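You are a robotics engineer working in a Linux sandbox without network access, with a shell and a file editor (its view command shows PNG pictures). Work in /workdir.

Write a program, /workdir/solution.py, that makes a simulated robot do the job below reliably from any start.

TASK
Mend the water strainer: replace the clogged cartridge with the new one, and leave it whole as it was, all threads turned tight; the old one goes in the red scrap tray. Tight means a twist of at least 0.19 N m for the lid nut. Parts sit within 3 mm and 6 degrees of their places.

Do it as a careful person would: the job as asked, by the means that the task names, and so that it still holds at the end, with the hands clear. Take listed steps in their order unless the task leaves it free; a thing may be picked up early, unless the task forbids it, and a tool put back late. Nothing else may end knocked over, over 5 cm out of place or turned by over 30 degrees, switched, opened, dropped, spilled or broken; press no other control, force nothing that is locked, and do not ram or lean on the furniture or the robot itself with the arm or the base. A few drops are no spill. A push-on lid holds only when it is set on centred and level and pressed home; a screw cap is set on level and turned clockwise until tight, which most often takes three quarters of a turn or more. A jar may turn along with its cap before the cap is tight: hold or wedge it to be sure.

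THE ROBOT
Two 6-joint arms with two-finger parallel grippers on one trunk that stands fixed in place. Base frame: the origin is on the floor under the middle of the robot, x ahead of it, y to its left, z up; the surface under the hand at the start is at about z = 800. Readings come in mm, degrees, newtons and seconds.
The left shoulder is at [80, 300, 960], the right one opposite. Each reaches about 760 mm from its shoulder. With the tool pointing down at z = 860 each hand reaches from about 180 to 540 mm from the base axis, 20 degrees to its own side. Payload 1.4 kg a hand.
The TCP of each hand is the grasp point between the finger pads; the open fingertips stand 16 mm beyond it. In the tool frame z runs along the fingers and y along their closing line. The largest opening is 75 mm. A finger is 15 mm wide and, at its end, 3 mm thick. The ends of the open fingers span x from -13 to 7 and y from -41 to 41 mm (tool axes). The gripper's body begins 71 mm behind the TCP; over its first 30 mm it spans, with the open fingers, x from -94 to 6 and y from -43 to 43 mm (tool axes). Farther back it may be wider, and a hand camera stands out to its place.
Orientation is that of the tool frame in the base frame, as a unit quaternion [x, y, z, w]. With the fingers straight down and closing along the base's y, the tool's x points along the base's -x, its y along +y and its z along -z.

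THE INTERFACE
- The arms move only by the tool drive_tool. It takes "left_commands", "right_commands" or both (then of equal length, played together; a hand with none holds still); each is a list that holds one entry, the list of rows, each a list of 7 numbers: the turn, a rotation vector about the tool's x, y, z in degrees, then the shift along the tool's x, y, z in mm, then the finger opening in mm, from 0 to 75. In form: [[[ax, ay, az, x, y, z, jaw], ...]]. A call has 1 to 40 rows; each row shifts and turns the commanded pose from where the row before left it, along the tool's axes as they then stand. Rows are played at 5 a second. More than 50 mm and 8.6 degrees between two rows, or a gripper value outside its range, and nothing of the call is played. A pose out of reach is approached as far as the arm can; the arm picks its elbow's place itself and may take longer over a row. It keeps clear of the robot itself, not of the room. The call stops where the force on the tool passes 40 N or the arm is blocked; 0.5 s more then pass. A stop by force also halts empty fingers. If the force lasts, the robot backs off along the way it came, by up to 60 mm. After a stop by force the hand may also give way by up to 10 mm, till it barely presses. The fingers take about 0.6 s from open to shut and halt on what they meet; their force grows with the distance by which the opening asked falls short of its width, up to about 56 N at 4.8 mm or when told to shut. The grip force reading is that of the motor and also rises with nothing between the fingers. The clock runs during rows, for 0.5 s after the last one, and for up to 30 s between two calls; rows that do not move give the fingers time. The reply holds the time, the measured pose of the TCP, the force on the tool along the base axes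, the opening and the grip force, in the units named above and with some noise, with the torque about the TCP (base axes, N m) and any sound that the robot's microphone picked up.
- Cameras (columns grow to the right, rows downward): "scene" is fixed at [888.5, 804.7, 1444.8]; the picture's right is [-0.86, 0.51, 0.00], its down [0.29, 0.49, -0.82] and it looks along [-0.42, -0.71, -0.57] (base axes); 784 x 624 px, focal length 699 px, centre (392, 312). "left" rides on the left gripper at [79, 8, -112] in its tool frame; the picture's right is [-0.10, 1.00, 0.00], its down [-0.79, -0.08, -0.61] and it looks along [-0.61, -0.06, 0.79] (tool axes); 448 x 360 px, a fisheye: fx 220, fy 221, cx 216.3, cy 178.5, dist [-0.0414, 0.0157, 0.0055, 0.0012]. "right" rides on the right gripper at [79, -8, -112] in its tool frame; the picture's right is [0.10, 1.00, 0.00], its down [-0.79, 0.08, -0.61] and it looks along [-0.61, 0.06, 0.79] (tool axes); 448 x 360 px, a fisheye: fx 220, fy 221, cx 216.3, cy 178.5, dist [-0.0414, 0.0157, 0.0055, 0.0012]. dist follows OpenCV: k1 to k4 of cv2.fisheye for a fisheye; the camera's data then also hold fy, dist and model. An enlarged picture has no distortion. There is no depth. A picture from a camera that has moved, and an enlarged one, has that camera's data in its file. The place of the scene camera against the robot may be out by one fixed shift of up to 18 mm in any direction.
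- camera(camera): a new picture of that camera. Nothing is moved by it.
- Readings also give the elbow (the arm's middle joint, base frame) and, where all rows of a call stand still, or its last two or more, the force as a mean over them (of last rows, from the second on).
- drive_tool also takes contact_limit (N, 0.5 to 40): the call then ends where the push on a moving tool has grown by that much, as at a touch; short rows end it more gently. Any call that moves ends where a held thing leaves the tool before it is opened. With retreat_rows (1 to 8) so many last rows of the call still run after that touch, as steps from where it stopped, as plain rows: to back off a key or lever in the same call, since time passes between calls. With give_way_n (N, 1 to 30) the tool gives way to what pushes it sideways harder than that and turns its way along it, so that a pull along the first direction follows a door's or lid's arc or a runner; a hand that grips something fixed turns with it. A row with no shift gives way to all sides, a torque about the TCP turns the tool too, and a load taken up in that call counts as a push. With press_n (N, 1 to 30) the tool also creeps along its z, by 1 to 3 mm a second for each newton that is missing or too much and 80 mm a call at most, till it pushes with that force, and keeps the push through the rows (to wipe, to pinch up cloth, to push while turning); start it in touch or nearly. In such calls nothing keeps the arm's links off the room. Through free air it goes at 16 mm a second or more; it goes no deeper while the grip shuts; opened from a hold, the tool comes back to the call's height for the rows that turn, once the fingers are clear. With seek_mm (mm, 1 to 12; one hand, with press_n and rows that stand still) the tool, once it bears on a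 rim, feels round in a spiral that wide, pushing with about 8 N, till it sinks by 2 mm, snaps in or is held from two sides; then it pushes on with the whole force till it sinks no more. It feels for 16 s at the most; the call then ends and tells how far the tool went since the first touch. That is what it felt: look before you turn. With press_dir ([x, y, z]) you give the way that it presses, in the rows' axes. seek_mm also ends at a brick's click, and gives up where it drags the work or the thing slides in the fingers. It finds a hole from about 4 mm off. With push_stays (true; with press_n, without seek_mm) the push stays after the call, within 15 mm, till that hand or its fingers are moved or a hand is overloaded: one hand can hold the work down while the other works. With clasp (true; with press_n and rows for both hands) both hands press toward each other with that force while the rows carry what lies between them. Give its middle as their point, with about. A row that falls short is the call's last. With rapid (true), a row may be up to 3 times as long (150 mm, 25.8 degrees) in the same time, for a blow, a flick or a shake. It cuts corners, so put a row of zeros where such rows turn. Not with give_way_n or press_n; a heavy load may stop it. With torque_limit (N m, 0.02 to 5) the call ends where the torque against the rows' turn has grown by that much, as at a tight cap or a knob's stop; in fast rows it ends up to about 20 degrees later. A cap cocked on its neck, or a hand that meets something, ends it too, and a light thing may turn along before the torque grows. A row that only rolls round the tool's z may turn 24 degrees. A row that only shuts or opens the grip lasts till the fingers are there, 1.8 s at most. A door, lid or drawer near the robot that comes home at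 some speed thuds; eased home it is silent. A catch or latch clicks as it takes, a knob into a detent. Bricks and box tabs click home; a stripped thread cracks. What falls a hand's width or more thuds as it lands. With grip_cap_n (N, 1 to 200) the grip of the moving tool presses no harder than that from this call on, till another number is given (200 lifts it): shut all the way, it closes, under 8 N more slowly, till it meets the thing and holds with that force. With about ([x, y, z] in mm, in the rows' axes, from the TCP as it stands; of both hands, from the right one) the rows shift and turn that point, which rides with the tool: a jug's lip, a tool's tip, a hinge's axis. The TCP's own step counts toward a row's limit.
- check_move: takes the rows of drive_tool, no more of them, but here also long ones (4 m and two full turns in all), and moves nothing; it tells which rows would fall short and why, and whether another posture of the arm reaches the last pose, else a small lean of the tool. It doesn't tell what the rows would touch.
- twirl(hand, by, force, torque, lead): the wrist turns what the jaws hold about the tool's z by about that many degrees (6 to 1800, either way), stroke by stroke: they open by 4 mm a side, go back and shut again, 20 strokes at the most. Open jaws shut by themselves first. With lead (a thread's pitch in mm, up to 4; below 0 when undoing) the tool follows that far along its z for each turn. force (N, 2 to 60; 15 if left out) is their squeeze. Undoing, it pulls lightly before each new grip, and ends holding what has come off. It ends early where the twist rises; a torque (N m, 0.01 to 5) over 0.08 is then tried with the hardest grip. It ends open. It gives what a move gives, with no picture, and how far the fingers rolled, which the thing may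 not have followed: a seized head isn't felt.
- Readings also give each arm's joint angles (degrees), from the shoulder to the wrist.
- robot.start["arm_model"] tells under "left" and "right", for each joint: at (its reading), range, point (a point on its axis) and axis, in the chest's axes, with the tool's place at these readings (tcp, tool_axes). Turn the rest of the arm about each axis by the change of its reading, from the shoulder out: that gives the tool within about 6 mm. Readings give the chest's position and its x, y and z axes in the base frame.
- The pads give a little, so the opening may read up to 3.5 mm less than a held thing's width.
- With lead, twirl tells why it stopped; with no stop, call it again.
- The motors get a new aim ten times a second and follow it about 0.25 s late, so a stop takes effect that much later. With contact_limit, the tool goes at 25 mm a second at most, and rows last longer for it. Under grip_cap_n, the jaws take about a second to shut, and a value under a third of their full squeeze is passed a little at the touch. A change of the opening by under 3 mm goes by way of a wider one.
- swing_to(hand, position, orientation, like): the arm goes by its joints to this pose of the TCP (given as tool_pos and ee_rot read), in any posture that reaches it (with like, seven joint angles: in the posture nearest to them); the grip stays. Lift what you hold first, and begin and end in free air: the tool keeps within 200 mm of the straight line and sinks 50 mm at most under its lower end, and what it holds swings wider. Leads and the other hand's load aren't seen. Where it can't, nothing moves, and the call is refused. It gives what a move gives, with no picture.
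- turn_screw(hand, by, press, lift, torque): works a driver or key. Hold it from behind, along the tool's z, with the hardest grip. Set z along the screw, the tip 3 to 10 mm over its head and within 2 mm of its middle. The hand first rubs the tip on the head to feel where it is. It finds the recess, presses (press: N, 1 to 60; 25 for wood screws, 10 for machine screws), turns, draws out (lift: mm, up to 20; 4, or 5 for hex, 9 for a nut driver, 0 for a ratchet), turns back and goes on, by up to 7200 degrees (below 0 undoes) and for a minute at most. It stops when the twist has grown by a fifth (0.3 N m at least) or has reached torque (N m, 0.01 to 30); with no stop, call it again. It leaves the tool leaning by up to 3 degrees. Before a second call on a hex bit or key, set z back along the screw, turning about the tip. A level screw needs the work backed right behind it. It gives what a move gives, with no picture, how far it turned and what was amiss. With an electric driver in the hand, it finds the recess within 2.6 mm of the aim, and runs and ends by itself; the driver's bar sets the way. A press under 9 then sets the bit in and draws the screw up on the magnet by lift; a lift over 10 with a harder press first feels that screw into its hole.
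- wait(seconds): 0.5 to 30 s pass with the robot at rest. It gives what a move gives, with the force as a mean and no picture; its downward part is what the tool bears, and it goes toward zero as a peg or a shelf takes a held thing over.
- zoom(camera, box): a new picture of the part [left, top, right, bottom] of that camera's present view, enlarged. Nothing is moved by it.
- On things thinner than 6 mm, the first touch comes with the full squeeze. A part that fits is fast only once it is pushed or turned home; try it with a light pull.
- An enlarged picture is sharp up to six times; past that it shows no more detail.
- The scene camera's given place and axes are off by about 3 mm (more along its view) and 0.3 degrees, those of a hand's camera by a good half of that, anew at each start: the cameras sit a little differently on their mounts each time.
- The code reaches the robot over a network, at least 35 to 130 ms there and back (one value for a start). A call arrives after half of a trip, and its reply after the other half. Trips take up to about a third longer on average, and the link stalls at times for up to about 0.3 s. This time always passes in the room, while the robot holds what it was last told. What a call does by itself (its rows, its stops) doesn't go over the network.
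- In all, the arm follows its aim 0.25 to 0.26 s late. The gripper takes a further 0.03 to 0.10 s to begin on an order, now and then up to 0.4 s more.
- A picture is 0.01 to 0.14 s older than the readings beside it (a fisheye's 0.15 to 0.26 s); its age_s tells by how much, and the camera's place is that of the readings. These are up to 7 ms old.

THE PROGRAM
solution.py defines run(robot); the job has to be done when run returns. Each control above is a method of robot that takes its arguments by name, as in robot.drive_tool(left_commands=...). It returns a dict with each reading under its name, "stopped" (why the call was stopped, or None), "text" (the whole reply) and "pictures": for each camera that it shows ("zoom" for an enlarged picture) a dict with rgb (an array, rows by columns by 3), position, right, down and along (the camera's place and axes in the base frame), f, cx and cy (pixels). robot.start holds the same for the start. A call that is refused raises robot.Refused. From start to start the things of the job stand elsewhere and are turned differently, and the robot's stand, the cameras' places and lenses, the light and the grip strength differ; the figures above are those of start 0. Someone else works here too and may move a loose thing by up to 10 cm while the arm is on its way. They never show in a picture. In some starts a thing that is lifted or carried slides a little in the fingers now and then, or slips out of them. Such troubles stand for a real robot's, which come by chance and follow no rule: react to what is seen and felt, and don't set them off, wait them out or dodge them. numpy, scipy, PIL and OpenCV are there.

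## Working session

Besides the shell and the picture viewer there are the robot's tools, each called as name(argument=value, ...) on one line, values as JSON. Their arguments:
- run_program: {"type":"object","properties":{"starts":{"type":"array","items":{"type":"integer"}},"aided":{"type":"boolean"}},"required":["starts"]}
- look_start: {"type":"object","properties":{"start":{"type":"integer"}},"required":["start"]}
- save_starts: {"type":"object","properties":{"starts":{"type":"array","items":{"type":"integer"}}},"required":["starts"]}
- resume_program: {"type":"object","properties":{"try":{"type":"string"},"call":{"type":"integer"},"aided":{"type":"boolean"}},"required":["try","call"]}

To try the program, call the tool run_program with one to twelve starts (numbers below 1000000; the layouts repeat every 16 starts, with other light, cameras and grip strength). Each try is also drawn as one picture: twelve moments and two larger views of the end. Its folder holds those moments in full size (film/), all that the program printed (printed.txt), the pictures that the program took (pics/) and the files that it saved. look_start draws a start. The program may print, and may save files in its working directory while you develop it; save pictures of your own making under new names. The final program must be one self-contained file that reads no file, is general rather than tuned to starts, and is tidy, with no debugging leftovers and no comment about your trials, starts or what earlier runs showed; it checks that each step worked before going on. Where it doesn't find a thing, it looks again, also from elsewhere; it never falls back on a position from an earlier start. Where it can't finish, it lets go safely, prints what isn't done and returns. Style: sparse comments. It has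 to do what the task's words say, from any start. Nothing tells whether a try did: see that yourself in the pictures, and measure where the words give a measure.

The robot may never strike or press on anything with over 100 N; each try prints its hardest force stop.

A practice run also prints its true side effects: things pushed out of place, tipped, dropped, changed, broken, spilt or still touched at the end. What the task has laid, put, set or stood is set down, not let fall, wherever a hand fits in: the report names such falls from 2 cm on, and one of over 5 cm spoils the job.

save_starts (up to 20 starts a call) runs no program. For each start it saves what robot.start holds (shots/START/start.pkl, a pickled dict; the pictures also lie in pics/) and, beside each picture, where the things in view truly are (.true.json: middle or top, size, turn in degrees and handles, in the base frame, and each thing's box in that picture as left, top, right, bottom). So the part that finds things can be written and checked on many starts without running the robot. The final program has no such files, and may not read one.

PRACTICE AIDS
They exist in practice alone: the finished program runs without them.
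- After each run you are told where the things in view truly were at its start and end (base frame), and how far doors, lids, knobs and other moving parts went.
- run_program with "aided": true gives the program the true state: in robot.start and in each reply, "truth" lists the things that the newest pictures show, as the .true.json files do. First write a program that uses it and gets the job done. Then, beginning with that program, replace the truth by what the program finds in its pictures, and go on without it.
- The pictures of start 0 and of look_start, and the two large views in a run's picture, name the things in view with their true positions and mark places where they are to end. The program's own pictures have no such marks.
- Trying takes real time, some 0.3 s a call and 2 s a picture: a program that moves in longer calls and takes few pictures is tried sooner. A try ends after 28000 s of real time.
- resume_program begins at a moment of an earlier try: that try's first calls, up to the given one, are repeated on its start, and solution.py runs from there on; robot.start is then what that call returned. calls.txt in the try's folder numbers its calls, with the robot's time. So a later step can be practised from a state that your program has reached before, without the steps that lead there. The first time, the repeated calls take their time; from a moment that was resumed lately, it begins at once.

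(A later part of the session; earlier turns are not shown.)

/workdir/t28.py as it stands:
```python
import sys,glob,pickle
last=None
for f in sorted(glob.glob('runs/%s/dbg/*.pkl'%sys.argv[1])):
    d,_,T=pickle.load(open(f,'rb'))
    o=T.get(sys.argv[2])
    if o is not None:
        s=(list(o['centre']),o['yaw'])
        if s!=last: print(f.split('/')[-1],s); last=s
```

```bash
cd /workdir; wc -l src/*.py; cat src/d_job.py
```

```text
   122 src/a_geom.py
   449 src/b_vision.py
   273 src/c_arm.py
   971 src/d_job.py
    54 src/dev.py
     1 src/e_all.py
    14 src/e_survey.py
    23 src/e_x4.py
    52 src/e_x6.py
    35 src/e_x7.py
    37 src/x1.py
    48 src/x2.py
    81 src/x3.py
  2160 total


# ---------------------------------------------------------------- the job

LEAN = 10      # at this lean the wrist stands right over the pinch point
SWING = 95     # half a stroke on a nut, in degrees
THREAD = 1440  # degrees from home to free
TIGHT = .19    # N m
LEVEL = 888    # fingers and loads cross the bench above this height
TRUNK = 185    # the robot's own stand ends short of this x
STRAINER = (72, 28, 66)
PARK = {'right': hand_pose([245, -330, 995], 0, LEAN), 'left': hand_pose([235, 300, 1000], 0, LEAN)}
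GATE = hand_pose([235, 80, 990], -20, LEAN)    # the left hand's way round the leaflet
LOOKOUTS = {'right': [([260, -110, 985], 10), ([270, -270, 985], 0), ([280, 20, 975], 30), ([370, -150, 960], 15),
                      ([260, -420, 975], -15)],
            'left': [([235, 80, 985], -20), ([260, -10, 975], -30), ([340, 60, 960], -10)]}
TIP, QUARTER = 46, 72    # a fallen part is gripped at this lean and turned by this much
TURNING_SIDE = upright([360, -350])    # the right half of the bench has the room for that
HULL = ([[x, y, z] for x, z in [(30, -70), (70, -84), (96, -99), (110, -117)] for y in range(-30, 31, 20)] +
        [[x, y, z] for x, z in [(-48, -40), (-70, -60), (-94, -71), (-94, -110), (-94, -170), (-94, -290), (6, -290)]
         for y in range(-44, 45, 22)])
RETRY_OFFSETS = [(.4, 0), (1, 0), (-.8, 0), (2, 0), (.4, 1.4), (.4, -1.4), (-2, 0)]    # ahead of the hand, across


class Part:
    """A loose thing: half length, half width and height, how high and wide it is gripped, its seat's x and z."""
    bevel = 0    # how much of the foot's edge is cut away

    def __init__(self, name, shape, guesses, size, pinch=0, width=0, seat=(0, 0), fitted=False, sag=0, tilts=(0,)):
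        self.name, self.guesses, self.standing = name, guesses, (shape, size, pinch)
        self.width, self.seat, self.fitted, self.sag, self.tilts = width, seat, fitted, sag, tilts
        self.T, self.upset, self.barred = None, False, []
        self.lay(0)

    def lay(self, tilt):
        """Takes the part to rest at this tilt; its pose T stays a level one, at the ground under its waist."""
        shape, size, pinch = self.standing
        R = rot([tilt, 0, 0])
        waist = R @ UP * min(pinch, 25)
        body = corners(pose(UP * self.bevel), np.subtract(size, UP * self.bevel))
        box = carry(pose(-waist, R), np.vstack([body, corners(np.eye(4), size, -self.bevel)]))
        drop = -box[:, 2].min()
        self.tilt, self.stance = tilt, pose(UP * drop - waist, R)
        self.shape, self.size = posed(shape, self.stance), (*np.abs(box[:, :2]).max(0), np.ptp(box[:, 2]))
        self.pinch = max(9, drop) if tilt else pinch
        self.round = size[0] == size[1] and tilt % 180 == 0


class Nut(Part):
    bevel = 7

    def __init__(self, x):
        super().__init__('a nut', nut_shape, nut_guesses, (13, 13, 16), 11, 23.5, (x, LID_TOP), True,
                         tilts=(0, 45, 90, 180))
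        self.tight, self.turned = True, 0


class Job:
    def __init__(self, robot):
        self.right, self.left = self.arms = [Arm(robot, 'right'), Arm(robot, 'left')]
        self.arm, self.calibrated = None, set()
        self.strainer = Whereabouts(self.arms)
        self.bare, self.margin = np.zeros(GRID.shape[:2], bool), 6
        self.nuts = [Nut(STUD_X), Nut(-STUD_X)]
        self.lid = Part('the lid', lid_shape, lid_guesses, (70, 26, 24), 18, 43.6, (0, BODY_TOP), True, .13)
        self.old = Part('the old cartridge', old_shape, cartridge_guesses(BROWN), (16, 16, 50), 45, 30.6,
                        (0, WELL_FLOOR), True, tilts=(0, 90))
        self.new = Part('the new cartridge', new_shape, cartridge_guesses(LIGHT), (16, 16, 50), 45, 30.4,
                        (0, WELL_FLOOR), tilts=(0, 90, 180))
        self.tray = Part('the tray', tray_shape, tray_guesses, (61, 60, 30))
        self.parts = [*self.nuts, self.lid, self.old, self.new, self.tray]
        self.held = self.grip = None

    def steps(self):
        first, second = self.nuts
        return [('raise the hands', self.clear_start),
                ('find the parts', self.survey),
                ('take off the first nut', lambda: self.take_off_nut(first)),
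                ('take off the second nut', lambda: self.take_off_nut(second)),
                ('take off the lid', self.take_off_lid),
                ('scrap the old cartridge', self.scrap_old),
                ('fit the new cartridge', self.fit_new),
                ('put the lid back', self.fit_lid),
                ('screw on the second nut', lambda: self.screw_on(second)),
                ('screw on the first nut', lambda: self.screw_on(first))]

    def on_strainer(self, x, z):
        return carry(self.strainer.T, [x, 0, z])

    def seat(self, part):
        return pose(self.on_strainer(*part.seat), self.strainer.T[:3, :3])

    def stations(self, part):
        """The lowest and the highest pose of the part on its way in and out of the strainer."""
        return [self.seat(part), raised(self.seat(part), 72 - part.seat[1])]

    @property
    def load(self):
        """The held part's pose."""
        return self.arm.frame @ self.grip

    # ------------------------------------------------------------ getting about

    def clear_start(self):
        self.right.move(raised(self.right.T, max(0, 930 - self.right.pinch[2])), PARK['right'], step=30, still=0)
        left = self.left
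        if left.pinch[2] < 970:
            heading, radius = left.heading(left.pinch), np.linalg.norm((left.pinch - left.shoulder)[:2])
            low, axis = raised(left.T, max(0, 915 - left.pinch[2])), left.shoulder * [1, 1, 0]
            last = -np.degrees(np.arcsin(min(1, (left.shoulder[1] - 100) / radius)))
            arc = [pose(axis + yawed(a - heading) @ (low[:3, 3] - axis), low[:3, :3])
                   for a in np.arange(heading, last, -4)]
            left.move(low, step=10)
            left.move(*arc, GATE, step=30, still=0)
        left.move(PARK['left'], step=30, still=0)

    def below_level(self, T):
        return LEVEL + (max(0, self.held.pinch - 12) if self.held else 0) - carry(T, PINCH)[2]

    def rise(self):
        lack = self.below_level(self.arm.T)
        if lack > 6:
            self.arm.move(self.arm.within_reach(raised(self.arm.T, lack + 3)), step=10, still=1)

    def travel(self, T, **options):
        """Goes up, across and down to the pose."""
        self.rise()
        arm, lack = self.arm, self.below_level(T)
        above = arm.within_reach(raised(T, max(0, lack)))
        turn = arm.angle(T) - arm.angle(arm.T) + arm.heading(T[:3, 3]) - arm.heading(arm.pinch)
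        if abs(turn) > 140 or tilt_of(inv(arm.T) @ T) > 45:
            ends = arm.pinch, carry(above, PINCH)
            arm.move(*[arm.within_reach(hand_pose(point, arm.heading(point), LEAN)) for point in ends], still=0)
        if lack > 6:
            arm.move(above, step=30, still=1, **options)
            arm.move(T, step=12)
        else:
            arm.move(above, step=30, **options)

    def stow(self):
        if self.arm:
            self.rise()
            self.arm.move(*[GATE] * (self.arm is self.left), PARK[self.arm.side], step=35, still=0)
            self.arm = None

    def use(self, arm):
        if arm is not self.arm:
            self.stow()
            self.arm = arm
            if arm is self.left:
                arm.move(GATE, step=35, still=0)
        if arm not in self.calibrated:
            self.seek_strainer(here=False)

    def apart(self, arm, points):
        """Whether the hand keeps clear of the other one, which is parked, at these points."""
        other = PARK['left' if arm is self.right else 'right']
        return np.linalg.norm(np.asarray(points)[..., :2] - other[:2, 3], axis=-1) > 210

    def choose(self, part, poses, later=(), leans=(10, 15, 20, 25, 30, 35, 40)):
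        """The arm and the least lean that reach the part in all these poses, and if possible in the later ones too."""
        def room(arm, lean, T):
            point = carry(T, [0, 0, part.pinch])
            yaw = arm.heading(point) if part.round else self.square_to(yaw_of(T), point, arm)
            return arm.room(arm.joints_for(hand_pose(point, yaw, lean))) if self.apart(arm, point) else -99
        for goals, enough in [([*poses, *later], 10), ([*poses, *later], 5), (poses, 10), (poses, 0)]:
            for lean in leans:
                rooms = {arm: min(room(arm, lean, T) for T in goals) for arm in self.arms}
                arm = max(rooms, key=lambda a: min(rooms[a], 15) + 3 * (a is self.arm and rooms[a] > enough))
                if rooms[arm] > enough:
                    log('choose', arm.side, lean, '%.1f' % rooms[arm], len(goals))  # DEV
                    return arm, lean
        raise Trouble('neither arm reaches the work')

    # ------------------------------------------------------------ looking

    def look(self, points=None):
        view = self.arm.look(points)
        if self.held:
            for dz in (-2, 2):
                view.cover(corners(raised(self.load, dz), self.held.size, 1.5))
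        return view

    def overviews(self, here=True, glance=True):
        """Whole pictures: from where the hand is, then from the lookouts."""
        for lookout in [None] * here + LOOKOUTS[self.arm.side]:
            if lookout:
                self.travel(hand_pose(*lookout, 20))
                if glance:
                    self.glance(24)
            view = self.look()
            if lookout and glance:
                self.bare |= bare_bench(view)
            shot('over', view)  # DEV
            yield view

    def strainer_shape(self):
        return strainer_shape(self.lid.fitted, [nut.seat[0] for nut in self.nuts if nut.tight],
                              [nut.seat[0] for nut in self.nuts if nut.fitted and not nut.tight])

    def seek_strainer(self, here=True):
        shape = self.strainer_shape()
        for overview in self.overviews(here, glance=False):
            for point in brass_patches(overview)[:3]:
                T = upright(point, self.strainer.x[2])
                view = self.look(corners(T, (85, 85, 66)))
                fit = locate(view, shape, T, (40, 40, 25, 5, 5, 90), 44, range(-90, 90, 10), (-18, 0, 18), 4)
                fit = locate(view, shape, fit.T, (15, 15, 15, 4, 4, 5), 8, (-3, 0, 3))
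                shot('seek', view, fit); log('seek %.2f' % fit.score, fit.T[:3, 3], '%.1f %.1f' % (yaw_of(fit.T), tilt_of(fit.T)), tr('body'))  # DEV
                if fit.score > .62:
                    fit.spread *= 6
                    self.strainer.update(self.arm, fit)
                    self.calibrated.add(self.arm)
                    return
        raise Trouble('the strainer is not to be seen')

    def glance(self, reach):
        """Brings the strainer's place up to date with a picture from the hand, and returns that if it shows it."""
        T = self.strainer.T
        view = self.look(corners(T, STRAINER, reach))
        spread = np.array([-1, 0, 1] if reach > 10 else [0])
        fit = locate(view, self.strainer_shape(), T, (15, 15, 15, 5, 5, 5), reach, 5 * spread, 10 * spread,
                     max(2.5, reach / 10))
        shot('s', view, fit); log('   sight %.2f' % fit.score, gap(T, fit.T), self.arm.mount, self.strainer.x)  # DEV
        if fit.score > (.48 if reach > 30 else .62) and tilt_of(fit.T) < 6:
            self.strainer.update(self.arm, fit)
            return view

    def sight(self, reach=6):
        view = self.glance(reach) or self.glance(36)
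        if not view:
            raise Trouble('the strainer is not where it was')
        return view

    def hover(self, target, **options):
        """Travels to a pose that is given against the strainer, and makes sure of it."""
        for _ in range(3):
            self.travel(target(), **options)
            self.sight(20)
            if np.linalg.norm(gap(self.arm.T, self.arm.within_reach(target()))[:3]) < 12:
                return
        raise Trouble('the hand does not get over the strainer')

    def seated(self, part, view=None, play=4):
        """Whether a picture shows the part at its seat, or at most `play` above it."""
        T = self.seat(part)
        view = view or self.look(corners(T, part.size, 20))
        if part in (self.old, self.new):
            colour = view.colour(carry(T, [[x, y, z] for x in (-8, 0, 8) for y in (-8, 0, 8) for z in (42, 49)]))
            shot('seated', view); log('   seated', part.name, colour * 10)  # DEV
            return colour[BROWN] > .3 if part is self.old else colour[BRASS] < .4
        if part is self.lid:
            fit = locate(view, part.shape, T, [.7] * 6, 1, step=1)
        else:
            fit = locate(view, part.shape, raised(T, 2), (.7, .7, 4, 1, 1, 1), 1, lifts=(-2, 0, 2), step=1)
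        shot('seated', view, fit); log('   seated', part.name, '%.2f' % fit.score, gap(T, fit.T), '%.0f' % getattr(part, 'turned', 0))  # DEV
        return fit.score > (.52 if part is self.lid else .42) and -5 < fit.T[2, 3] - T[2, 3] < play

    def examine(self, part, T, reach, tilts):
        """Fits the part, at the best of these tilts, to an enlarged picture of the place T."""
        perched = T[2, 3] > TABLE + 14 or tilt_of(T) > 8
        if not perched:
            T = raised(upright(T[:3, 3], yaw_of(T)), 2 * (part is self.new))
        view = self.look(corners(T, part.size, reach + 8 * (len(tilts) > 1)))
        slant = 8 if perched and part is self.lid else 1.5
        fits, kept = [], part.tilt
        for tilt in tilts:
            part.lay(tilt)
            sigma = reach, reach, 4 + 3 * perched, slant, slant, .1 if part.round else 30
            headings, turns = [0], range(-48, 48, 6) if reach > 15 else (-5, 0, 5)
            if not part.round and len(tilts) > 1:
                headings, turns = range(0, 360, 45), (-15, 0, 15)
            for heading in headings:
                fit = locate(view, part.shape, T @ pose(R=yawed(heading)), sigma, reach, (0,) if part.round else turns,
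                             (-8, 0, 8) if part.round else (0,), min(4, part.size[0] / 8))
                axis = carry(fit.T @ part.stance, [[0, 0, z] for z in range(10, 51, 4)])
                if part is self.new and view.colour(axis)[RED] > .33 or self.taken(part, fit.T):
                    fit.score = 0
                fit.tilt, fit.score = tilt, fit.score - .05 * (len(headings) > 1)
                fits.append(fit)
        part.lay(kept)
        fit = max(fits, key=lambda fit: fit.score + .02 * (fit.tilt == kept))
        shot('ex', view, fit); log('   examine', part.name, fit.tilt, ' '.join('%.2f' % max(f.score for f in fits if f.tilt == t) for t in tilts), gap(T, fit.T), fit.T[:3, 3], '%.0f' % yaw_of(fit.T), *[tr(part.name[-3:], 'nuts' * (part in self.nuts))] * (len(fits) > 1))  # DEV
< truncated lines 298-638 >
...rt = self.arm, self.held
        bare, T = self.bare.copy(), None
        for _ in range(4):
            spot = self.free_spot(part, arm, bare)
            if spot is None or T is not None and np.linalg.norm(gap(T, spot)[:2]) < 6:
                break
            T = upright(spot[:3, 3], arm.heading(spot[:3, 3])) if part.round else spot
            self.travel(self.carrying(T[:3, 3] + UP * (LEVEL - TABLE - 10), yaw_of(T)))
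            view = self.look()
            shot('spot', view)  # DEV
            bare &= ~in_the_way(view, distance_from(T, part.size) < 25)
        if T is None:
            list(self.overviews(here=False))
            self.margin = max(self.margin - 3, -9)
            raise Trouble('there is no room on the bench for ' + part.name)
        try:
            self.set_down(T[:3, 3], yaw_of(T))
        except Trouble:
            self.bare &= distance_from(T, part.size) > 0
            raise

    def line_up(self, yaw, mouth, offset):
        """Brings the held part over its seat, just above the height `mouth`; tells whether it got there."""
        arm, part = self.arm, self.held
        for k in range(12):
            self.sight()
            foot = self.load[:3, 3]
            above, arc = foot[2] - TABLE - mouth, arm.levers(foot)[:3, 1]
            error = (self.seat(part)[:2, 3] + yawed(yaw_of(arm.T) + 180)[:2, :2] @ offset - foot[:2] +
                     arc[:2] / arc[2] * (above + 1))
            if not part.round:
                error = np.r_[error, wrap(yaw() - yaw_of(self.load))]
            log('   servo', '%.1f' % above, error)  # DEV
            if np.linalg.norm(error) > 18:
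                break
            if not 1.5 < above < 13:
                arm.dip(above - 7)
            elif np.linalg.norm(error) > .6 + .1 * k:
                arm.nudge(foot, error)
            else:
                return True
        return False

    def insert(self, yaw, mouth, seat):
        """Lowers the held part into the strainer, from the height `mouth` to the height `seat`."""
        arm, part = self.arm, self.held
        x, touch = part.seat[0], 0

        def goal(z):
            return self.carrying(self.on_strainer(x, z), yaw())

        def height():
            return self.load[2, 3] - TABLE

        self.hover(lambda: goal(max(mouth + 20, 78)))
        for ahead, across in RETRY_OFFSETS:
            self.check_hold()
            arm.move(goal(mouth + 8), step=8)
            if self.line_up(yaw, mouth, (ahead - .85 * touch, across)):
                arm.dip(height() - max(seat, mouth - 9), 3)
                self.sight()
                log('dipped', '%.1f' % (height() - mouth), self.load[:3, 3] - self.on_strainer(x, 0), arm.force, tr(part.name[-3:], 'nuts'))  # DEV
                if height() > mouth - 4:
                    # The height of the touch shows how far the pictures are out along the line of sight.
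                    touch = np.clip(height() - mouth, -3, 2)
                else:
                    if height() > seat + 2:
                        arm.move(goal(seat - 3), step=5)
                        self.sight()
                    log('lowered', '%.1f' % (height() - seat), self.load[:3, 3] - self.on_strainer(x, 0), arm.force)  # DEV
                    if height() > seat + 2:
                        arm.dip(height() - seat + 4, 2)
                        self.sight()
                        log('pressed', '%.1f' % (height() - seat), self.load[:3, 3] - self.on_strainer(x, 0), arm.force)  # DEV
                    if height() < seat + 3:
                        part.fitted = True
                        self.release()
                        return self.rise()
            arm.move(goal(mouth + 20), step=6)
            self.sight()
        raise Trouble(part.name + ' does not go in')

    def missing(self, part):
        """Notes that the part is not at its seat after all."""
        part.fitted, part.upset, part.T = False, True, upright(self.seat(part)[:3, 3], self.strainer.x[2])
        return Trouble(part.name + ' is not in its place')

    # ------------------------------------------------------------ the nuts

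    def on_nut(self, nut, angle, z=None):
        point = self.on_strainer(nut.seat[0], z or LID_TOP + 11.5 + np.clip(nut.turned, 0, THREAD) / 360)
        return hand_pose(point, self.arm.heading(point) + angle, LEAN)

    def hand_angle(self):
        return self.arm.angle(self.arm.T)

    def roll(self, nut, to, per=8, **options):
        """Turns the hand about the stud to this angle from the arm's heading."""
        start = self.hand_angle()
        angles = np.linspace(start, to, int(abs(to - start) / per) + 2)[1:]
        self.arm.swivel([self.on_nut(nut, angle) for angle in angles], **options)

    def straddle(self, nut, start):
        """Puts the open fingers round a nut, after trying the stroke out above it."""
        self.use(self.choose(nut, self.stations(nut), leans=[LEAN])[0])
        arm, seen = self.arm, False
        self.hover(lambda: self.on_nut(nut, 0, 84), jaw=44)
        for angle in (-start, 0, start):
            self.roll(nut, angle, 16, rapid=True, still=4)
            seen |= self.seated(nut, self.sight(), 9)
        nut.tight = False
        if not seen:
            raise self.missing(nut)
        arm.move(arm.within_reach(self.on_nut(nut, start), 4), jaw=41, step=8)
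        self.settle_on(lambda: self.on_nut(nut, start), self.sight)
        self.shut_on(nut)

    def regrip(self, nut, start):
        self.arm.rest(41)
        self.strainer.loosen(.3)
        self.roll(nut, start, 16, rapid=True, still=4)
        self.settle_on(lambda: self.on_nut(nut, start), self.sight, 2.2)
        self.shut_on(nut)

    def stroke(self, nut, to, **options):
        start = self.hand_angle()
        try:
            self.roll(nut, to, learn=False, still=1, **options)
        finally:
            nut.turned += self.hand_angle() - start
        log('stroke %.0f' % nut.turned, self.arm.width, self.seat(nut)[:3, 3] - self.arm.pinch, self.arm.force, self.arm.torque * 100, nut_truth(self, nut))  # DEV
        if not self.holds(nut):
            raise Trouble('the fingers slipped off a nut')

    def unscrew(self, nut):
        self.straddle(nut, -SWING)
        arm = self.arm
        for _ in range(14):
            if nut.turned + 2 * SWING < THREAD + 40:
                self.stroke(nut, SWING)
            else:
                before, grip = arm.pinch[2], inv(arm.frame) @ raised(self.seat(nut), 3.6)
                self.stroke(nut, SWING, draw=20)
                log('drawn', arm.pinch[2] - before, arm.force)  # DEV
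                if arm.pinch[2] < before + 14:
                    arm.dip(arm.pinch[2] - before - 26, 2)
                log('lift', arm.pinch[2] - before, arm.force)  # DEV
                if arm.pinch[2] > before + 7:
                    return self.take_up(nut, arm.frame @ grip)
            self.regrip(nut, -SWING)
        raise Trouble('a nut does not come off')

    def screw_on(self, nut):
        if not nut.fitted:
            self.fetch(nut, self.stations(nut))
            nut.turned = THREAD
            self.insert(lambda: self.arm.heading(self.seat(nut)[:3, 3]), STUD_TOP, LID_TOP + 4)
        self.straddle(nut, SWING)
        idle = [.06]
        while nut.turned > 45:
            if self.hand_angle() < 0:
                self.regrip(nut, SWING)
            to = max(-SWING, self.hand_angle() - nut.turned + 35)
            try:
                self.stroke(nut, to, press=4 * (nut.turned > THREAD - 500), torque_limit=.3)
            except Trouble:
                nut.turned = 0
                raise
            idle.append(self.arm.torque[2])
        self.tighten(nut, np.median(idle))

    def tighten(self, nut, idle):
        """Turns on in small steps till the twist is well over what the task asks."""
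        arm, angle, firm = self.arm, self.hand_angle(), 0
        for _ in range(150):
            twist = arm.torque[2] - idle
            firm = firm + 1 if twist > TIGHT + .05 else 0
            if firm > 5 or firm > 1 and twist > TIGHT + .14:
                break
            if angle < -SWING:
                self.regrip(nut, SWING)
                angle = self.hand_angle()
            angle -= np.clip((TIGHT + .16 - twist) / .03, 2.5, 12)
            self.stroke(nut, angle)
        else:
            raise Trouble('a nut does not come tight')
        arm.rest(44, 2)
        nut.turned = 0
        self.rise()
        for angle in (self.hand_angle(), 0, 45):
            self.roll(nut, angle, 16, rapid=True, still=3)
            if self.seated(nut, self.sight(), 2.5):
                nut.tight = True
                return print('A nut is down on the lid, tight at %.2f N m.' % twist)
        raise Trouble('a nut is not down on the lid')

    # ------------------------------------------------------------ the other steps

    def survey(self):
        self.use(self.right)
        self.hover(lambda: hand_pose(self.on_strainer(0, 130), self.arm.heading(self.on_strainer(0, 0)), LEAN))
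        self.bare |= bare_bench(self.look())
        for k, overview in enumerate(self.overviews(here=False)):
            unseen = [part for part in (self.tray, self.new) if part.T is None and not self.spot(part, overview)]
            if k >= 2 and not unseen:
                break
        for part in unseen:
            self.use(self.left)
            self.find(part)
        log('survey', self.tray.T[:3, 3], self.new.T[:3, 3], self.strainer.x, tr('tray', 'new c', 'body'))  # DEV
        # Room is kept for the lid before the nuts are put down.
        self.lid.T = self.free_spot(self.lid, self.choose(self.lid, self.stations(self.lid))[0], self.bare)

    def take_off_nut(self, nut):
        if nut.fitted:
            self.unscrew(nut)
        if self.held:
            self.park()
        self.find(nut)

    def take_off_lid(self):
        if self.lid.fitted:
            self.lift_out(self.lid, 66)
        if self.held:
            self.park()
        self.find(self.lid)

    def over_tray(self, height):
        return self.tray.T[:3, 3] * [1, 1, 0] + [0, -12, TABLE + height]

    def scrapped(self):
        """Whether the old cartridge is seen in the tray."""
        view = self.look()
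        layers, shown = view.plan(18)
        area = (layers[BROWN][shown & (distance_from(self.tray.T, (45, 45)) == 0)] > .25).sum() * CELL ** 2
        shot('tray', view); log('scrapped', area, tr('clog', 'tray'))  # DEV
        return area > 500

    def scrap_old(self):
        later = [pose(self.over_tray(z)) for z in (3, 55)]
        if self.old.fitted:
            self.lift_out(self.old, 54, later)
        elif not self.held:
            self.use(self.choose(self.old, later)[0])
            self.travel(hand_pose(self.over_tray(110), self.arm.heading(self.over_tray(0)) / 2, LEAN))
            self.find(self.tray)
            if self.scrapped():
                return
            self.fetch(self.old, later)
        for _ in range(4):
            yaw = self.arm.heading(self.over_tray(0)) / 2 + yaw_of(self.load) - yaw_of(self.arm.T) - 180
            self.travel(self.carrying(self.over_tray(76), yaw))
            if self.find(self.tray):
                self.set_down(self.over_tray(3), yaw)
                if self.scrapped():
                    return
                break
        raise Trouble('the old cartridge is not in the tray')

    def fit_new(self):
        if not self.new.fitted:
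            self.fetch(self.new, self.stations(self.new))
            self.insert(lambda: self.arm.heading(self.on_strainer(0, 0)), BODY_TOP, WELL_FLOOR)
        if not self.seated(self.new, self.sight()):
            raise self.missing(self.new)
        log(tr('new c', 'body'))  # DEV

    def fit_lid(self):
        if not self.lid.fitted:
            self.fetch(self.lid, self.stations(self.lid))
            middle = self.on_strainer(0, 0)
            roll = self.arm.angle(self.carrying(middle, self.strainer.x[2]))
            self.insert(lambda: self.strainer.x[2] + 180 * (abs(roll) > 110), STUD_TOP, BODY_TOP)
        if not self.seated(self.lid, self.sight()):
            raise Trouble('the lid is not down on the strainer')
        log(tr('r lid', 'body'))  # DEV

    # ------------------------------------------------------------ trouble

    def come_free(self):
        """Takes stock of the fingers after a trouble and lifts the hand; returns a part that has slipped out."""
        lost = self.held if self.held and not self.holds(self.held) else None
        if lost:
            lost.T, lost.upset = upright(self.load[:3, 3], yaw_of(self.load)), True
            lost.lay(0)
            self.held, self.arm.sag = None, 0
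            log('LOST', lost.name, self.load[:3, 3], tr(lost.name[-3:], 'nuts'))  # DEV
        if self.arm:
            if not self.held:
                self.arm.rest(max(self.arm.width, 44), 2)
            self.rise()
        for arm in self.arms:
            if not arm.in_step:
                arm.resync()
        return lost

    def recover(self, afresh):
        """Gets ready for another try; `afresh` also gives up the present grip."""
        lost = self.come_free()
        if lost and np.linalg.norm(gap(lost.T, self.seat(lost))[:2]) < 20 and self.seated(lost, play=6):
            lost.T, lost.fitted = None, True
        if self.arm:
            self.seek_strainer()
        if afresh and self.held:
            self.park()

    def attempt(self, step, tries=7):
        """Does a step, trying again after trouble; returns the last trouble if it cannot be done."""
        for k in range(tries):
            try:
                if k:
                    self.recover(k in (3, 5))
                return step()
            except Exception as error:
                log('TROUBLE', repr(error), tb())  # DEV
                trouble = error
        return trouble

    def leave(self):
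        """Puts down what is still held and takes the hand away."""
        for k in range(4):
            try:
                self.come_free()
                if self.held and k < 2:
                    self.park()
                elif self.held:
                    self.arm.dip(self.load[2, 3] - TABLE, 1)
                    self.release()
                return self.stow()
            except Exception as error:
                print('While clearing away:', error)


def run(robot):
    robot = Spy(robot)  # DEV
    job = Job(robot)
    steps = job.steps()
    steps = dev_steps(job, steps)  # DEV
    for k, (name, step) in enumerate(steps):
        log('=====', name)  # DEV
        trouble = job.attempt(step)
        if trouble:
            print('Stopped: %s. Not done: %s.' % (trouble, ', '.join(name for name, _ in steps[k:])))
            break
    else:
        print('The strainer is mended.')
    job.leave()
    log('end', tr('nuts', 'r lid', 'body', 'cartridge'))  # DEV
```

```bash
cd /workdir; awk -F'[][|]' '$2>=425 && $2<=512' runs/030_start311/out.txt | cut -c1-220 | head -90; python3 t28.py runs/030_start311 'strainer lid' | tail -12
```

```text
[425|699]    held a nut 0.83 [ 0.1 -1.4 -0.1 -1.1 -0.4  0. ] tilt 1.0 23.5 1
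[426|702] set [347.  110.7 798.8] [350.  107.5 800. ] [ 0.2 -0.2  3.6]
[431|708]    examine a nut 0 0.72 [-1.   2.2  0.7  0.  -0.4 -0. ] [345.9 112.9 800.7] -34
[431|708] ===== take off the lid
[431|708] choose left 20 16.0 2
[433|711]    sight 0.81 [ 2.9  0.5  3.2  0.8 -1.5  0.2] [-0.6 -0.9  0.1] [473.7  33.2 -67.3]
[435|714]    sight 0.80 [-0.4  0.5  0.7  0.8 -1.2  0.1] [-0.5 -0.8 -0.1] [474.9  32.2 -67.3]
[435|714]    settle [-1.1 -0.  -0.8]
[436|715] grasp the lid 43.8 [-1.6  2.3 -0.2]
[437|718] pull [-2.   2.3 89. ] [-0.6  0.8 -7.2] ner body [432, 11, 830] y-70 t0
[438|718]    sight 0.96 [ 1.9 -0.8  1.6  0.7 -2.2  0.2] [-0.4 -1.1  0.2] [472.7  30.2 -67.9]
[439|718]    held the lid 0.82 [ 0.2 -0.6 -0.3  0.4 -0.8  0.2] tilt 1.7 43.8 1
[439|718] spot the lid [305.   22.5] -89 48
[441|721] spot the lid [ 305. -100.] -89 49
[443|723] spot the lid [292.5 180. ] -89 40
[445|726] spot the lid [327.5  30. ] -89 31
[446|726]    held the lid 0.58 [ 1.1 -0.4 -1.1 -0.3 -3.7 -0. ] tilt 3.1 43.8 4
[447|730] set [287.5 183.5 798.2] [292.5 180.  800. ] [-1.1 -0.9  0. ]
[449|732] SOUND heard: thud
[452|736]    examine the lid 0 0.12 [ 8.4  6.3  1.7  0.   0.  -4.8] [296.  189.8 801.7] -94
[454|736]    examine the lid 0 0.20 [-0.4  1.   0.7  0.1 -0.2 -1.7] [227.1 139.5 800.7] -97
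[455|736]    examine the lid 0 0.18 [14.  -7.4  0.8 -0.1 -0.  21.2] [241.5 126.1 800.8] -110
[456|736]    examine the lid 0 0.17 [ 1.8  1.9  0.8 -0.1 -0.1  0. ] [229.3 130.4 800.8] -95
[457|740]    SLOW 8 4.0 [ 55.2  -5.7 107.1  67.2 100.8  31.4]
[458|740]    sight 0.89 [ 6.1  1.4 -3.1  0.4 -2.1 -0.4] [-0.4 -1.3  0.4] [465.6  20.5 -69.4]
[460|740]    examine the lid 0 0.34 [-3.4 -2.2  1.4 -0.1 -0.2  6.1] [249.2  76.3 801.4] -89
[461|740]    examine the lid 0 0.34 [-3.3 -6.8  1.2 -0.2 -0.2  6.1] [249.2  76.7 801.2] -89
[462|740]    examine the lid 0 0.33 [-3.2  2.8  1.  -0.2 -0.1  6.1] [249.4  76.3 801. ] -89
[463|744]    SLOW 6 4.0 [60.1 12.6 90.1 64.3 99.3 26.6]
[464|744]    sight 0.92 [ 3.1  1.5 -1.2  0.6 -1.8 -0.1] [-0.5 -1.3  0.4] [466.2  18.6 -69.4]
[466|744]    examine the lid 0 0.11 [-3.4  6.4 -0.4  0.   0.1 10.1] [384.1  79.9 799.6] -73
[467|744]    examine the lid 0 0.14 [ 2.4 17.1  0.5  0.  -0.  -2.6] [385.  100.6 800.5] -86
[468|744]    examine the lid 0 0.15 [ 2.9 14.3  0.2 -0.  -0.1 -0.8] [385.5 102.9 800.2] -84
[469|748]    SLOW 7 4.1 [ 43.3  12.3  93.7  61.9 100.8  29.6]
[470|748]    sight 0.90 [-0.5 -0.3 -1.5  0.4 -1.4 -0.2] [-0.6 -1.3  0.5] [467.6  20.1 -69.1]
[472|748]    examine the lid 0 0.11 [ 1.3  1.4 -0.5 -0.   0.1 -0.9] [388.8 104.9 799.5] -84
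[473|748]    examine the lid 0 0.12 [ 3.5 15.3  0.5 -0.  -0.1 -1.6] [386.1 103.8 800.5] -85
[474|748]    examine the lid 0 0.12 [-0.6 14.   0.3 -0.1 -0.1 -2. ] [387.  102.5 800.3] -85
[475|753]    SLOW 11 4.8 [  2.7 -22.  115.3  81.4  90.9   1.4]
[476|753]    MOVING [ 3.2  3.2 -6.5] [   0.2    1.3   -0.    79.    -7.7 -112.3]
[477|753]    MOVING [ 3.2  3.2 -6.5] [   0.2    1.3   -0.    79.    -7.7 -112.3]
[477|753]    examine the lid 0 0.46 [ 3.3  9.6  1.3 -0.2  0.2 -3. ] [410.8 203.1 801.3] 178
[478|753]    MOVING [ 3.2  3.2 -6.5] [   0.2    1.3   -0.    79.    -7.7 -112.3]
[478|753]    examine the lid 0 0.18 [-2.5 -3.8 -0.5  0.1  0.  -1.2] [400.1 179.7 799.5] -25
[479|753]    MOVING [ 3.2  3.2 -6.5] [   0.2    1.3   -0.    79.    -7.7 -112.3]
[479|753]    examine the lid 0 0.14 [ 0.6  3.1  0.4  0.1 -0.2 -1.2] [413.2 191.6 800.4] -169
[481|757]    sight 0.28 [  3.2   2.8 -13.2  -2.3   2.   -2.8] [ 1.6 -1.7 -0. ] [469.8  22.2 -68.5]
[483|757]    examine the lid 0 0.37 [-1.6  5.2  3.5 -0.5 -1.7 -4.1] [410.9 193.7 803.5] 177
[484|757]    examine the lid 0 0.38 [ 2.8  4.8  4.1 -0.2 -1.6 -4.2] [410.3 193.3 804.1] 176
[485|757]    examine the lid 0 0.17 [ 1.3  0.1  1.5  0.3 -0.4 11.3] [413.8 183.6 801.5] -168
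[486|761]    SLOW 9 4.4 [  8.3 -24.8 121.6  60.1  91.5  10.8]
[487|761]    sight 0.48 [-31.4 -27.7  -3.5   1.7   0.2   1. ] [ 1.6 -1.7 -0. ] [469.8  22.2 -68.5]
[489|761]    examine the lid 0 0.11 [11.8 -3.8  0.3  0.  -0.   9.9] [424.4 184.7 800.3] -158
[490|761]    examine the lid 0 0.19 [-4.7 -5.1 -1.1 -0.   0.3 -0.4] [407.8 178.4 798.9] -168
[491|761]    examine the lid 0 0.20 [ 6.2 -3.7  0.2  0.1 -0.1 -3.8] [418.7 189.8 800.2] 177
[492|767]    SLOW 13 5.2 [56.2 15.2 86.6 57.5 98.1 27.8]
[493|767]    sight 0.29 [ 1.5 -4.9 -2.6  0.8  0.2 -0.3] [ 1.6 -1.7 -0. ] [469.8  22.2 -68.5]
[495|767]    examine the lid 0 0.28 [  7.5 -12.1   0.3   0.2  -0.1  10.7] [415.  171.4 800.3] -1
[496|767]    examine the lid 0 0.32 [ 5.  -1.  -0.   0.1  0.1 -6.1] [177.5 307.5 800. ] -90
[497|767]    examine the lid 0 0.32 [ 5.1  3.3  0.3  0.2  0.1 -6.2] [177.6 306.8 800.3] -90
[498|771]    SLOW 10 4.5 [ 25.5   5.2 102.5  50.3  92.1  12.9]
[499|771]    sight 0.31 [-3.8  3.5 -0.1  1.1  0.3 -0.1] [ 1.6 -1.7 -0. ] [469.8  22.2 -68.5]
[501|771]    examine the lid 0 0.41 [-0.4  5.9  0.7  0.   0.6 -1.7] [412.1 204.4 800.7] 179
[502|771]    examine the lid 0 0.42 [-0.5 10.5  0.9  0.   0.7 -1.6] [412.  204.  800.9] 179
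[503|771]    examine the lid 0 0.42 [-0.4  5.9  0.7  0.1  0.6 10.2] [412.2 204.4 800.7] -1
[504|776]    SLOW 13 5.0 [-32.8 -19.  121.   56.6  82.9 -13.4]
[505|776]    sight 0.37 [-27.    3.2 -10.5   0.2  -1.6  -3. ] [ 1.6 -1.7 -0. ] [469.8  22.2 -68.5]
[507|776]    examine the lid 0 0.02 [ 5.7 -8.  -0.3  0.1  0.  -5.2] [418.3  50.5 799.7] -65
[508|776]    examine the lid 0 0.07 [ 16.3 -12.    0.2   0.    0.    3.3] [428.8  46.5 800.2] -32
[509|776]    examine the lid 0 0.00 [ 0.  0.  0.  0. -0.  0.] [412.5  58.5 800. ] -71
[509|776] TROUBLE Trouble('the lid is not to be seen') find:1230 < take_off_lid:1747
[510|779]    SLOW 2 3.0 [-32.8 -19.1 121.1  56.5  83.  -13.4]
[512|779] seek 0.26 [442.7 -55.4 785. ] -121.1 2.2 ner body [432, 11, 830] y-70 t0
```

```bash
cd /workdir; sed -n 297,640p src/d_job.py | grep -v "# DEV"
```

```text
        return part is not self.lid and any(S is not None and np.linalg.norm(gap(T, S)[:2]) < 20 for S in others)

    def spot(self, part, overview):
        fits = []
        for T in self.guesses(part, overview):
            if not self.taken(part, T) and not (part.upset and part is not self.tray and self.walled(T[:2, 3])):
                fits.append(self.examine(part, T, 16, part.tilts if part.upset else (0,)))
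                if fits[-1].score > .62:
                    break
        best = max(fits, key=lambda fit: fit.score, default=None)
        if best and best.score > .52:
            part.T = best.T
            part.lay(best.tilt)
            return True
        return False

    def confirms(self, part, fit, least):
        """Whether a fit is good enough; a faint one counts if it is just where the part was seen before."""
        return fit.score > least - .1 * (np.linalg.norm(gap(part.T, fit.T)[:3]) < 3.5)

    def find(self, part):
        """Looks where the part was, then all round; tells whether it still lay as it had."""
        if part.T is not None:
            fit = self.examine(part, part.T, 14, part.tilts if part.upset else (0,))
            if self.confirms(part, fit, .5):
                same = fit.tilt == part.tilt and (not fit.tilt or part.round or abs(gap(part.T, fit.T)[5]) < 30)
                part.T = fit.T
                part.lay(fit.tilt)
                return same
        for arm in [self.arm] + [a for a in self.arms if a is not self.arm and not self.held]:
            self.use(arm)
            if any(self.spot(part, overview) for overview in self.overviews()):
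                return False
        part.upset = True
        raise Trouble(part.name + ' is not to be seen')

    def holds(self, part):
        return abs(self.arm.width - part.width) < 4

    def check_hold(self):
        """Measures how the part lies in the fingers."""
        arm, part = self.arm, self.held
        if not self.holds(part):
            raise Trouble(part.name + ' is not in the fingers')
        if part.tilt:
            return
        view = arm.look(corners(self.load, part.size, 10))
        fits = []
        for tilt, reach in [(0, 6), (0, 10), (-12, 8), (12, 8)]:
            T = arm.frame @ pose(PINCH, rot([0, tilt, 0])) @ pose(-PINCH) @ self.grip
            sigma = reach / 2 * np.array([1, 1, 1, 1, 1, .03 if part.round else 1])
            fits.append(locate(view, part.shape, T, sigma, reach, lifts=reach * np.array([-.7, 0, .7]), step=1.5))
            if fits[-1].score > .62:
                break
        fit = max(fits, key=lambda fit: fit.score - .08 * (fit is not fits[0]))
        if fit.score > .5:
            self.grip = inv(arm.frame) @ fit.T

    # ------------------------------------------------------------ picking up

    def things(self, part):
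        """The pose and size of all that the job has on the bench, but for this part."""
        return [(self.strainer.T, (100, 26, 66))] + [(p.T, p.size) for p in self.parts if p is not part and p.T is not None]

    def clearance(self, part, points):
        """How far points on the bench lie from the other things; tall ones count as wider."""
        return np.min([distance_from(T, size, points) - .3 * max(0, size[2] - 16) for T, size in self.things(part)], 0)

    def fingers(self, part, point, yaw):
        """Where the open fingers come down beside the part."""
        return point[:2] + np.outer((-1, 1), yawed(yaw)[:2, 1]) * (part.width / 2 + 18)

    def finger_room(self, part, point, yaw):
        """How far the fingers keep from other things; in a low grip, also from all that is not bare bench."""
        fingers = self.fingers(part, point, yaw)
        if point[2] - part.pinch > TABLE + 14:
            return min(distance_from(self.seat(p), (0, 0), fingers).min() - p.size[1] for p in (self.lid, *self.nuts))
        room = self.clearance(part, fingers)
        return (np.minimum(room, at_cells(inside(self.bare), fingers)) if part.pinch < 30 else room).min()

    def square_to(self, yaw, point, arm):
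        """The hand heading at the point that closes the fingers along a thing with this heading."""
        return arm.heading(point) + wrap(yaw + 90 - arm.heading(point), 180)

    def lid_twist(self, arm):
        """The hand's heading against the lid's when the lid is gripped on the strainer."""
        return self.square_to(self.strainer.x[2], self.on_strainer(0, 0), arm) - self.strainer.x[2]

    def facing(self, part, lean):
        """The hand heading for picking the part off the bench."""
        arm, point = self.arm, carry(part.T, [0, 0, part.pinch])
        heading, skyline = arm.heading(point), self.skyline(part)

        def reaches(yaw):
            return arm.room(arm.joints_for(hand_pose(point, yaw, lean))) > 10

        if part is self.lid and reaches(yaw_of(part.T) + self.lid_twist(arm)):
            return yaw_of(part.T) + self.lid_twist(arm)
        if not part.round:
            return self.square_to(yaw_of(part.T), point, arm)

        def worth(yaw):
            faults = at_cells(skyline, carry(hand_pose(point, yaw, lean), HULL)[:, :2]).max() > TABLE + 100
            faults += sum(abs(wrap(yaw - barred, 180)) < 35 for barred in part.barred)
            return min(self.finger_room(part, point, yaw), 12) - .02 * abs(yaw - heading) + 30 * reaches(yaw) - 8 * faults
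        return max(heading + np.arange(-90, 91, 15), key=worth)

    def settle_on(self, target, look, tolerance=1.6):
        """Brings the open fingers to the target, by looking and correcting."""
        arm, bumps = self.arm, 0

        def error():
            return carry(target(), PINCH) - arm.pinch

        for k in range(9):
            look()
            if np.abs(error()).max() > 14:
                break
            grace = min(.3 * k, 1.5)
            level = abs(error()[2]) < 2.6 + grace
            if level and np.linalg.norm(error()[:2]) < tolerance + grace:
                return
            bearing = not level and arm.force[2] > 14
            bumps += bearing
            if bumps > 2:
                break
            if k == 5 or bearing or k == 2 and not level:
                arm.move(arm.within_reach(raised(target(), 16), 4), step=8, still=1)
                arm.move(arm.within_reach(target(), 4), step=8)
                continue
            if not level:
                arm.dip(-error()[2])
            if np.linalg.norm(error()[:2]) > tolerance:
                arm.nudge(arm.pinch, error()[:2])
        raise Trouble('the fingers do not get round the part')

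    def take_up(self, part, T):
        """Notes that the part, whose pose is T, now rides with the hand."""
        if part.round:
            T = pose(T[:3, 3], yawed(yaw_of(self.arm.T) + 180))
        self.held, self.grip, self.arm.sag = part, inv(self.arm.frame) @ T, part.sag
        part.T, part.fitted, part.upset, part.barred = None, False, part.tilt != 0, []

    def shut_on(self, part):
        self.arm.rest(0, 2)
        if not self.holds(part):
            raise Trouble('the fingers missed ' + part.name)

    def walled(self, points):
        """Whether points lie among the tall things to either side of the work."""
        x, y = points[..., 0], points[..., 1]
        return (y > self.tray.T[1, 3] + 60) | (x > 465) & (y < self.strainer.x[1] - 350)

    def skyline(self, part):
        """The height that the hand has to keep over each cell of the bench; things far from the work count as tall."""
        x = GRID[..., 0]
        tops = np.select([self.bare, x < 470], [0, 22], 60)
        tops[:near_edge(self.bare) + 6] = 0
        tops[x < TRUNK] = 130
        tops[self.walled(GRID)] = 400
        for T, size in self.things(part):
            tops = np.maximum(tops, size[2] * (distance_from(T, size) == 0))
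        return TABLE + 10 + cv2.dilate(np.float32(tops), np.ones((9, 9)))

    def can_lean(self, T, skyline):
        """Whether the arm reaches this pose with the whole hand clear of the things on the bench."""
        hull = carry(T, HULL)
        return ((hull[:, 2] > at_cells(skyline, hull[:, :2])).all() and
                all(self.arm.room(self.arm.joints_for(raised(T, dz))) > 13 for dz in (0, 75)))

    def tipping(self, part, T, skyline):
        """The hand heading from which a fallen part at T can be gripped for a quarter turn, or None."""
        point = carry(T, [0, 0, part.pinch])
        yaws = self.arm.heading(point) + np.array([0, 25, -25, 50, -50]) if part.round else [yaw_of(T) + 90]
        return next((yaw for yaw in yaws if self.can_lean(hand_pose(point, yaw, TIP), skyline) and
                     self.finger_room(part, point, yaw) > 8), None)

    def pick(self, part, later):
        """Picks the part up as it lies, if possible with an arm that also reaches its later poses."""
        def target(height):
            if part.round:
                return hand_pose(carry(part.T, [0, 0, height]), yaw, lean)
            return part.T @ hand_pose([0, 0, height], twist, lean)

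        def look():
            fit = self.examine(part, part.T, 10, [part.tilt])
            if not self.confirms(part, fit, .45):
                raise Trouble(part.name + ' is not where it was')
            part.T = fit.T

        if part.T is None:
            self.find(part)
        for _ in range(6):
            fallen = part.tilt and part is not self.old
            arm, lean = self.choose(part, [part.T, raised(part.T, 30)], [TURNING_SIDE] if fallen else later)
            self.use(arm)
            yaw = None
            if fallen and part.T[2, 3] < TABLE + 14:
                yaw = self.tipping(part, part.T, self.skyline(part))
            yaw, lean = (self.facing(part, lean), lean) if yaw is None else (yaw, TIP)
            twist = yaw - yaw_of(part.T)
            self.travel(target(max(LEVEL - part.T[2, 3], part.size[2] + 30)), jaw=part.width + 26)
            if self.find(part):
                arm.move(arm.within_reach(target(part.size[2] + 20), 2), step=12)
                if self.find(part):
                    break
        else:
            raise Trouble(part.name + ' is not where it was')
        arm.move(target(part.pinch + 1), step=8)
        try:
            self.settle_on(lambda: target(part.pinch), look)
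        except Trouble:
            part.barred.append(yaw)
            for finger in self.fingers(part, part.T[:3, 3], yaw) if arm.force[2] > 8 else ():
                self.bare &= np.linalg.norm(GRID - finger, axis=-1) > 5
            raise
        self.shut_on(part)
        T = part.T if tilt_of(part.T) > 5 else pose(part.T[:3, 3], yawed(yaw_of(part.T)))
        if lean == TIP or part.tilt == 45:
            T = pose(T[:3, 3], yawed(yaw - 90 if part.round else yaw_of(T))) @ part.stance
            part.lay(max(15, part.tilt - QUARTER))
            T = T @ inv(part.stance)
        self.take_up(part, T)
        self.rise()

    def fetch(self, part, later):
        """Picks the part up; one that has fallen over is first stood up again, a quarter turn at a time."""
        for _ in range(8):
            if not self.held:
                self.pick(part, later)
            if not part.tilt or part is self.old:
                return
            self.park()
            self.find(part)
        raise Trouble(part.name + ' cannot be stood up')

    def lift_out(self, part, jaw, later=()):
        """Draws the lid or the old cartridge straight up out of its seat."""
        def target(height):
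            point = self.on_strainer(0, part.seat[1] + part.pinch + height)
            yaw = arm.heading(point) if part.round else self.square_to(self.strainer.x[2], point, arm)
            return hand_pose(point, yaw, lean)

        arm, lean = self.choose(part, self.stations(part), later)
        self.use(arm)
        self.hover(lambda: target(32), jaw=jaw)
        arm.move(target(1), step=8)
        self.settle_on(lambda: target(0), self.sight)
        self.shut_on(part)
        self.take_up(part, self.seat(part))
        for height in (9, 25, 47) if part.round else (38,):
            arm.move(target(height), step=6)
        self.sight()
        self.check_hold()

    # ------------------------------------------------------------ putting down

    def carrying(self, point, yaw):
        """The hand pose that stands the held part upright at this point."""
        return pose(point, yawed(yaw)) @ inv(pose(self.arm.mount) @ self.grip)

    def release(self):
        part, self.held, self.arm.sag = self.held, None, 0
        self.arm.rest(rows=2)
        self.arm.rest(part.width + 18, 2)

    def set_down(self, point, yaw):
        arm, part = self.arm, self.held
        self.check_hold()
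        arm.move(self.carrying(point, yaw), step=8)
        if self.load[2, 3] > point[2] + 2.5:
            arm.dip(self.load[2, 3] - point[2] + 1, 3)
        if self.load[2, 3] > point[2] + 7:
            raise Trouble('something is in the way of ' + part.name)
        part.T = upright(self.load[:3, 3], yaw)
        self.release()
        self.rise()
        arm.rest(rows=2)

    def free_spot(self, part, arm, bare):
        """The pose on bare bench, within the arm's reach, that leaves most room round the part; None if too little."""
        bench = bare & (np.arange(len(bare)) >= near_edge(bare))[:, None]
        clear = np.minimum(inside(bench), self.clearance(part, GRID))
        radius = np.linalg.norm(GRID - arm.shoulder[:2], axis=-1)
        allowed = (np.abs(radius - 350) < 120) & (GRID[..., 1] < self.tray.T[1, 3] - 25) & self.apart(arm, GRID)
        beyond = GRID + (GRID - arm.shoulder[:2]) * 100 / radius[..., None]
        allowed &= (np.abs(GRID[..., 0] - 335) < 120) & (at_cells(self.skyline(part), beyond) < TABLE + 100)
        if part.tilt:
            return self.turning_spot(part, clear * allowed * (GRID[..., 1] > -450))
        way = np.linalg.norm(GRID - self.seat(part)[:2, 3], axis=-1)
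        bearing = np.degrees(np.arctan2(*(GRID - arm.shoulder[:2]).T[::-1])).T
        best = []
        for turn in (0,) if part.round else range(-80, 81, 20):
            yaw = self.strainer.x[2] + turn
            along = (part.size[0] - part.size[1]) / CELL * yawed(yaw)[:2, 0]
            room = np.min([np.roll(clear, np.int32(along * k), (0, 1)) for k in np.linspace(-1, 1, 5)], 0)
            handy = part.round or np.abs(wrap(yaw + self.lid_twist(arm) - bearing)) < 85
            worth = np.where(allowed & handy, np.minimum(room, part.size[1] + 30) - .04 * way - .03 * abs(turn), -99)
            cell = np.unravel_index(worth.argmax(), worth.shape)
            best.append((worth[cell], room[cell], upright(GRID[cell], yaw)))
        worth, room, T = max(best, key=lambda b: b[0])
        return T if worth > -99 and room > part.size[1] + self.margin else None

    def turning_spot(self, part, clear):
        """A pose at which the hand can lay a fallen part down, and if possible grip it for its next quarter turn."""
        points, clear, skyline = GRID[::5, ::5].reshape(-1, 2), clear[::5, ::5].ravel(), self.skyline(part)
        worth = np.minimum(clear, 55) - .04 * np.linalg.norm(points - self.on_strainer(0, 0)[:2], axis=1)
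        points = [points[k] for k in np.argsort(-worth) if clear[k] > part.size[1] + self.margin + 6]
        for ahead in (part.tilt > 20, False):
            for turn in sorted(range(-180, 180, 10), key=abs):
                for point in points[::1 + len(points) // 80]:
                    T = upright(point, self.arm.heading(point) - 90 + turn)
                    if (self.can_lean(self.carrying(T[:3, 3], yaw_of(T)), skyline) and
                            not (ahead and self.tipping(part, T, skyline) is None)):
                        return T

    def park(self):
        """Sets the held part down on a bare piece of bench."""
        arm, part = self.arm, self.held
        bare, T = self.bare.copy(), None
        for _ in range(4):
            spot = self.free_spot(part, arm, bare)
            if spot is None or T is not None and np.linalg.norm(gap(T, spot)[:2]) < 6:
                break
            T = upright(spot[:3, 3], arm.heading(spot[:3, 3])) if part.round else spot
            self.travel(self.carrying(T[:3, 3] + UP * (LEVEL - TABLE - 10), yaw_of(T)))
            view = self.look()
            bare &= ~in_the_way(view, distance_from(T, part.size) < 25)
        if T is None:
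            list(self.overviews(here=False))
            self.margin = max(self.margin - 3, -9)
            raise Trouble('there is no room on the bench for ' + part.name)
        try:
            self.set_down(T[:3, 3], yaw_of(T))
```

```bash
cd /workdir; ls runs/030_start311/ runs/030_start311/dbg | grep -i "^0*4[3-5]\|film\|png" | head -40; cat sheet.py
```

```text
film
film.png
043_97_ex.jpg
043_97_ex.pkl
044_99_ex.jpg
044_99_ex.pkl
045_101_ex.jpg
045_101_ex.pkl
430_768_ex.jpg
430_768_ex.pkl
431_770_over.jpg
431_770_over.pkl
432_771_seek.jpg
432_771_seek.pkl
433_772_ex.jpg
433_772_ex.pkl
434_773_over.jpg
434_773_over.pkl
435_774_ex.jpg
435_774_ex.pkl
436_775_ex.jpg
436_775_ex.pkl
437_776_ex.jpg
437_776_ex.pkl
438_778_s.jpg
438_778_s.pkl
439_779_over.jpg
439_779_over.pkl
440_780_ex.jpg
440_780_ex.pkl
441_781_ex.jpg
441_781_ex.pkl
442_782_ex.jpg
442_782_ex.pkl
443_784_s.jpg
443_784_s.pkl
444_785_over.jpg
444_785_over.pkl
445_786_ex.jpg
445_786_ex.pkl
import sys,glob,cv2
from tools import *
# sheet.py run pattern size cols [slice]
d=sys.argv[1]
if d=='last': d=sorted(glob.glob('/workdir/runs/*'))[-1]
elif not d.startswith('/'): d=rundir(d)
f=sorted(sum([glob.glob(d+'/'+(p if '/' in p else 'dbg/'+p+'.jpg')) for p in sys.argv[2].split(',')],[]))
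if len(sys.argv)>5: f=eval('f['+sys.argv[5]+']')
s=int(sys.argv[3]);ims=[cv2.imread(x)[...,::-1] for x in f]
save('/workdir/v/a.png',tile([cv2.resize(i,(s,s*i.shape[0]//i.shape[1]),interpolation=cv2.INTER_AREA) for i in ims],int(sys.argv[4])));print(len(f))
```

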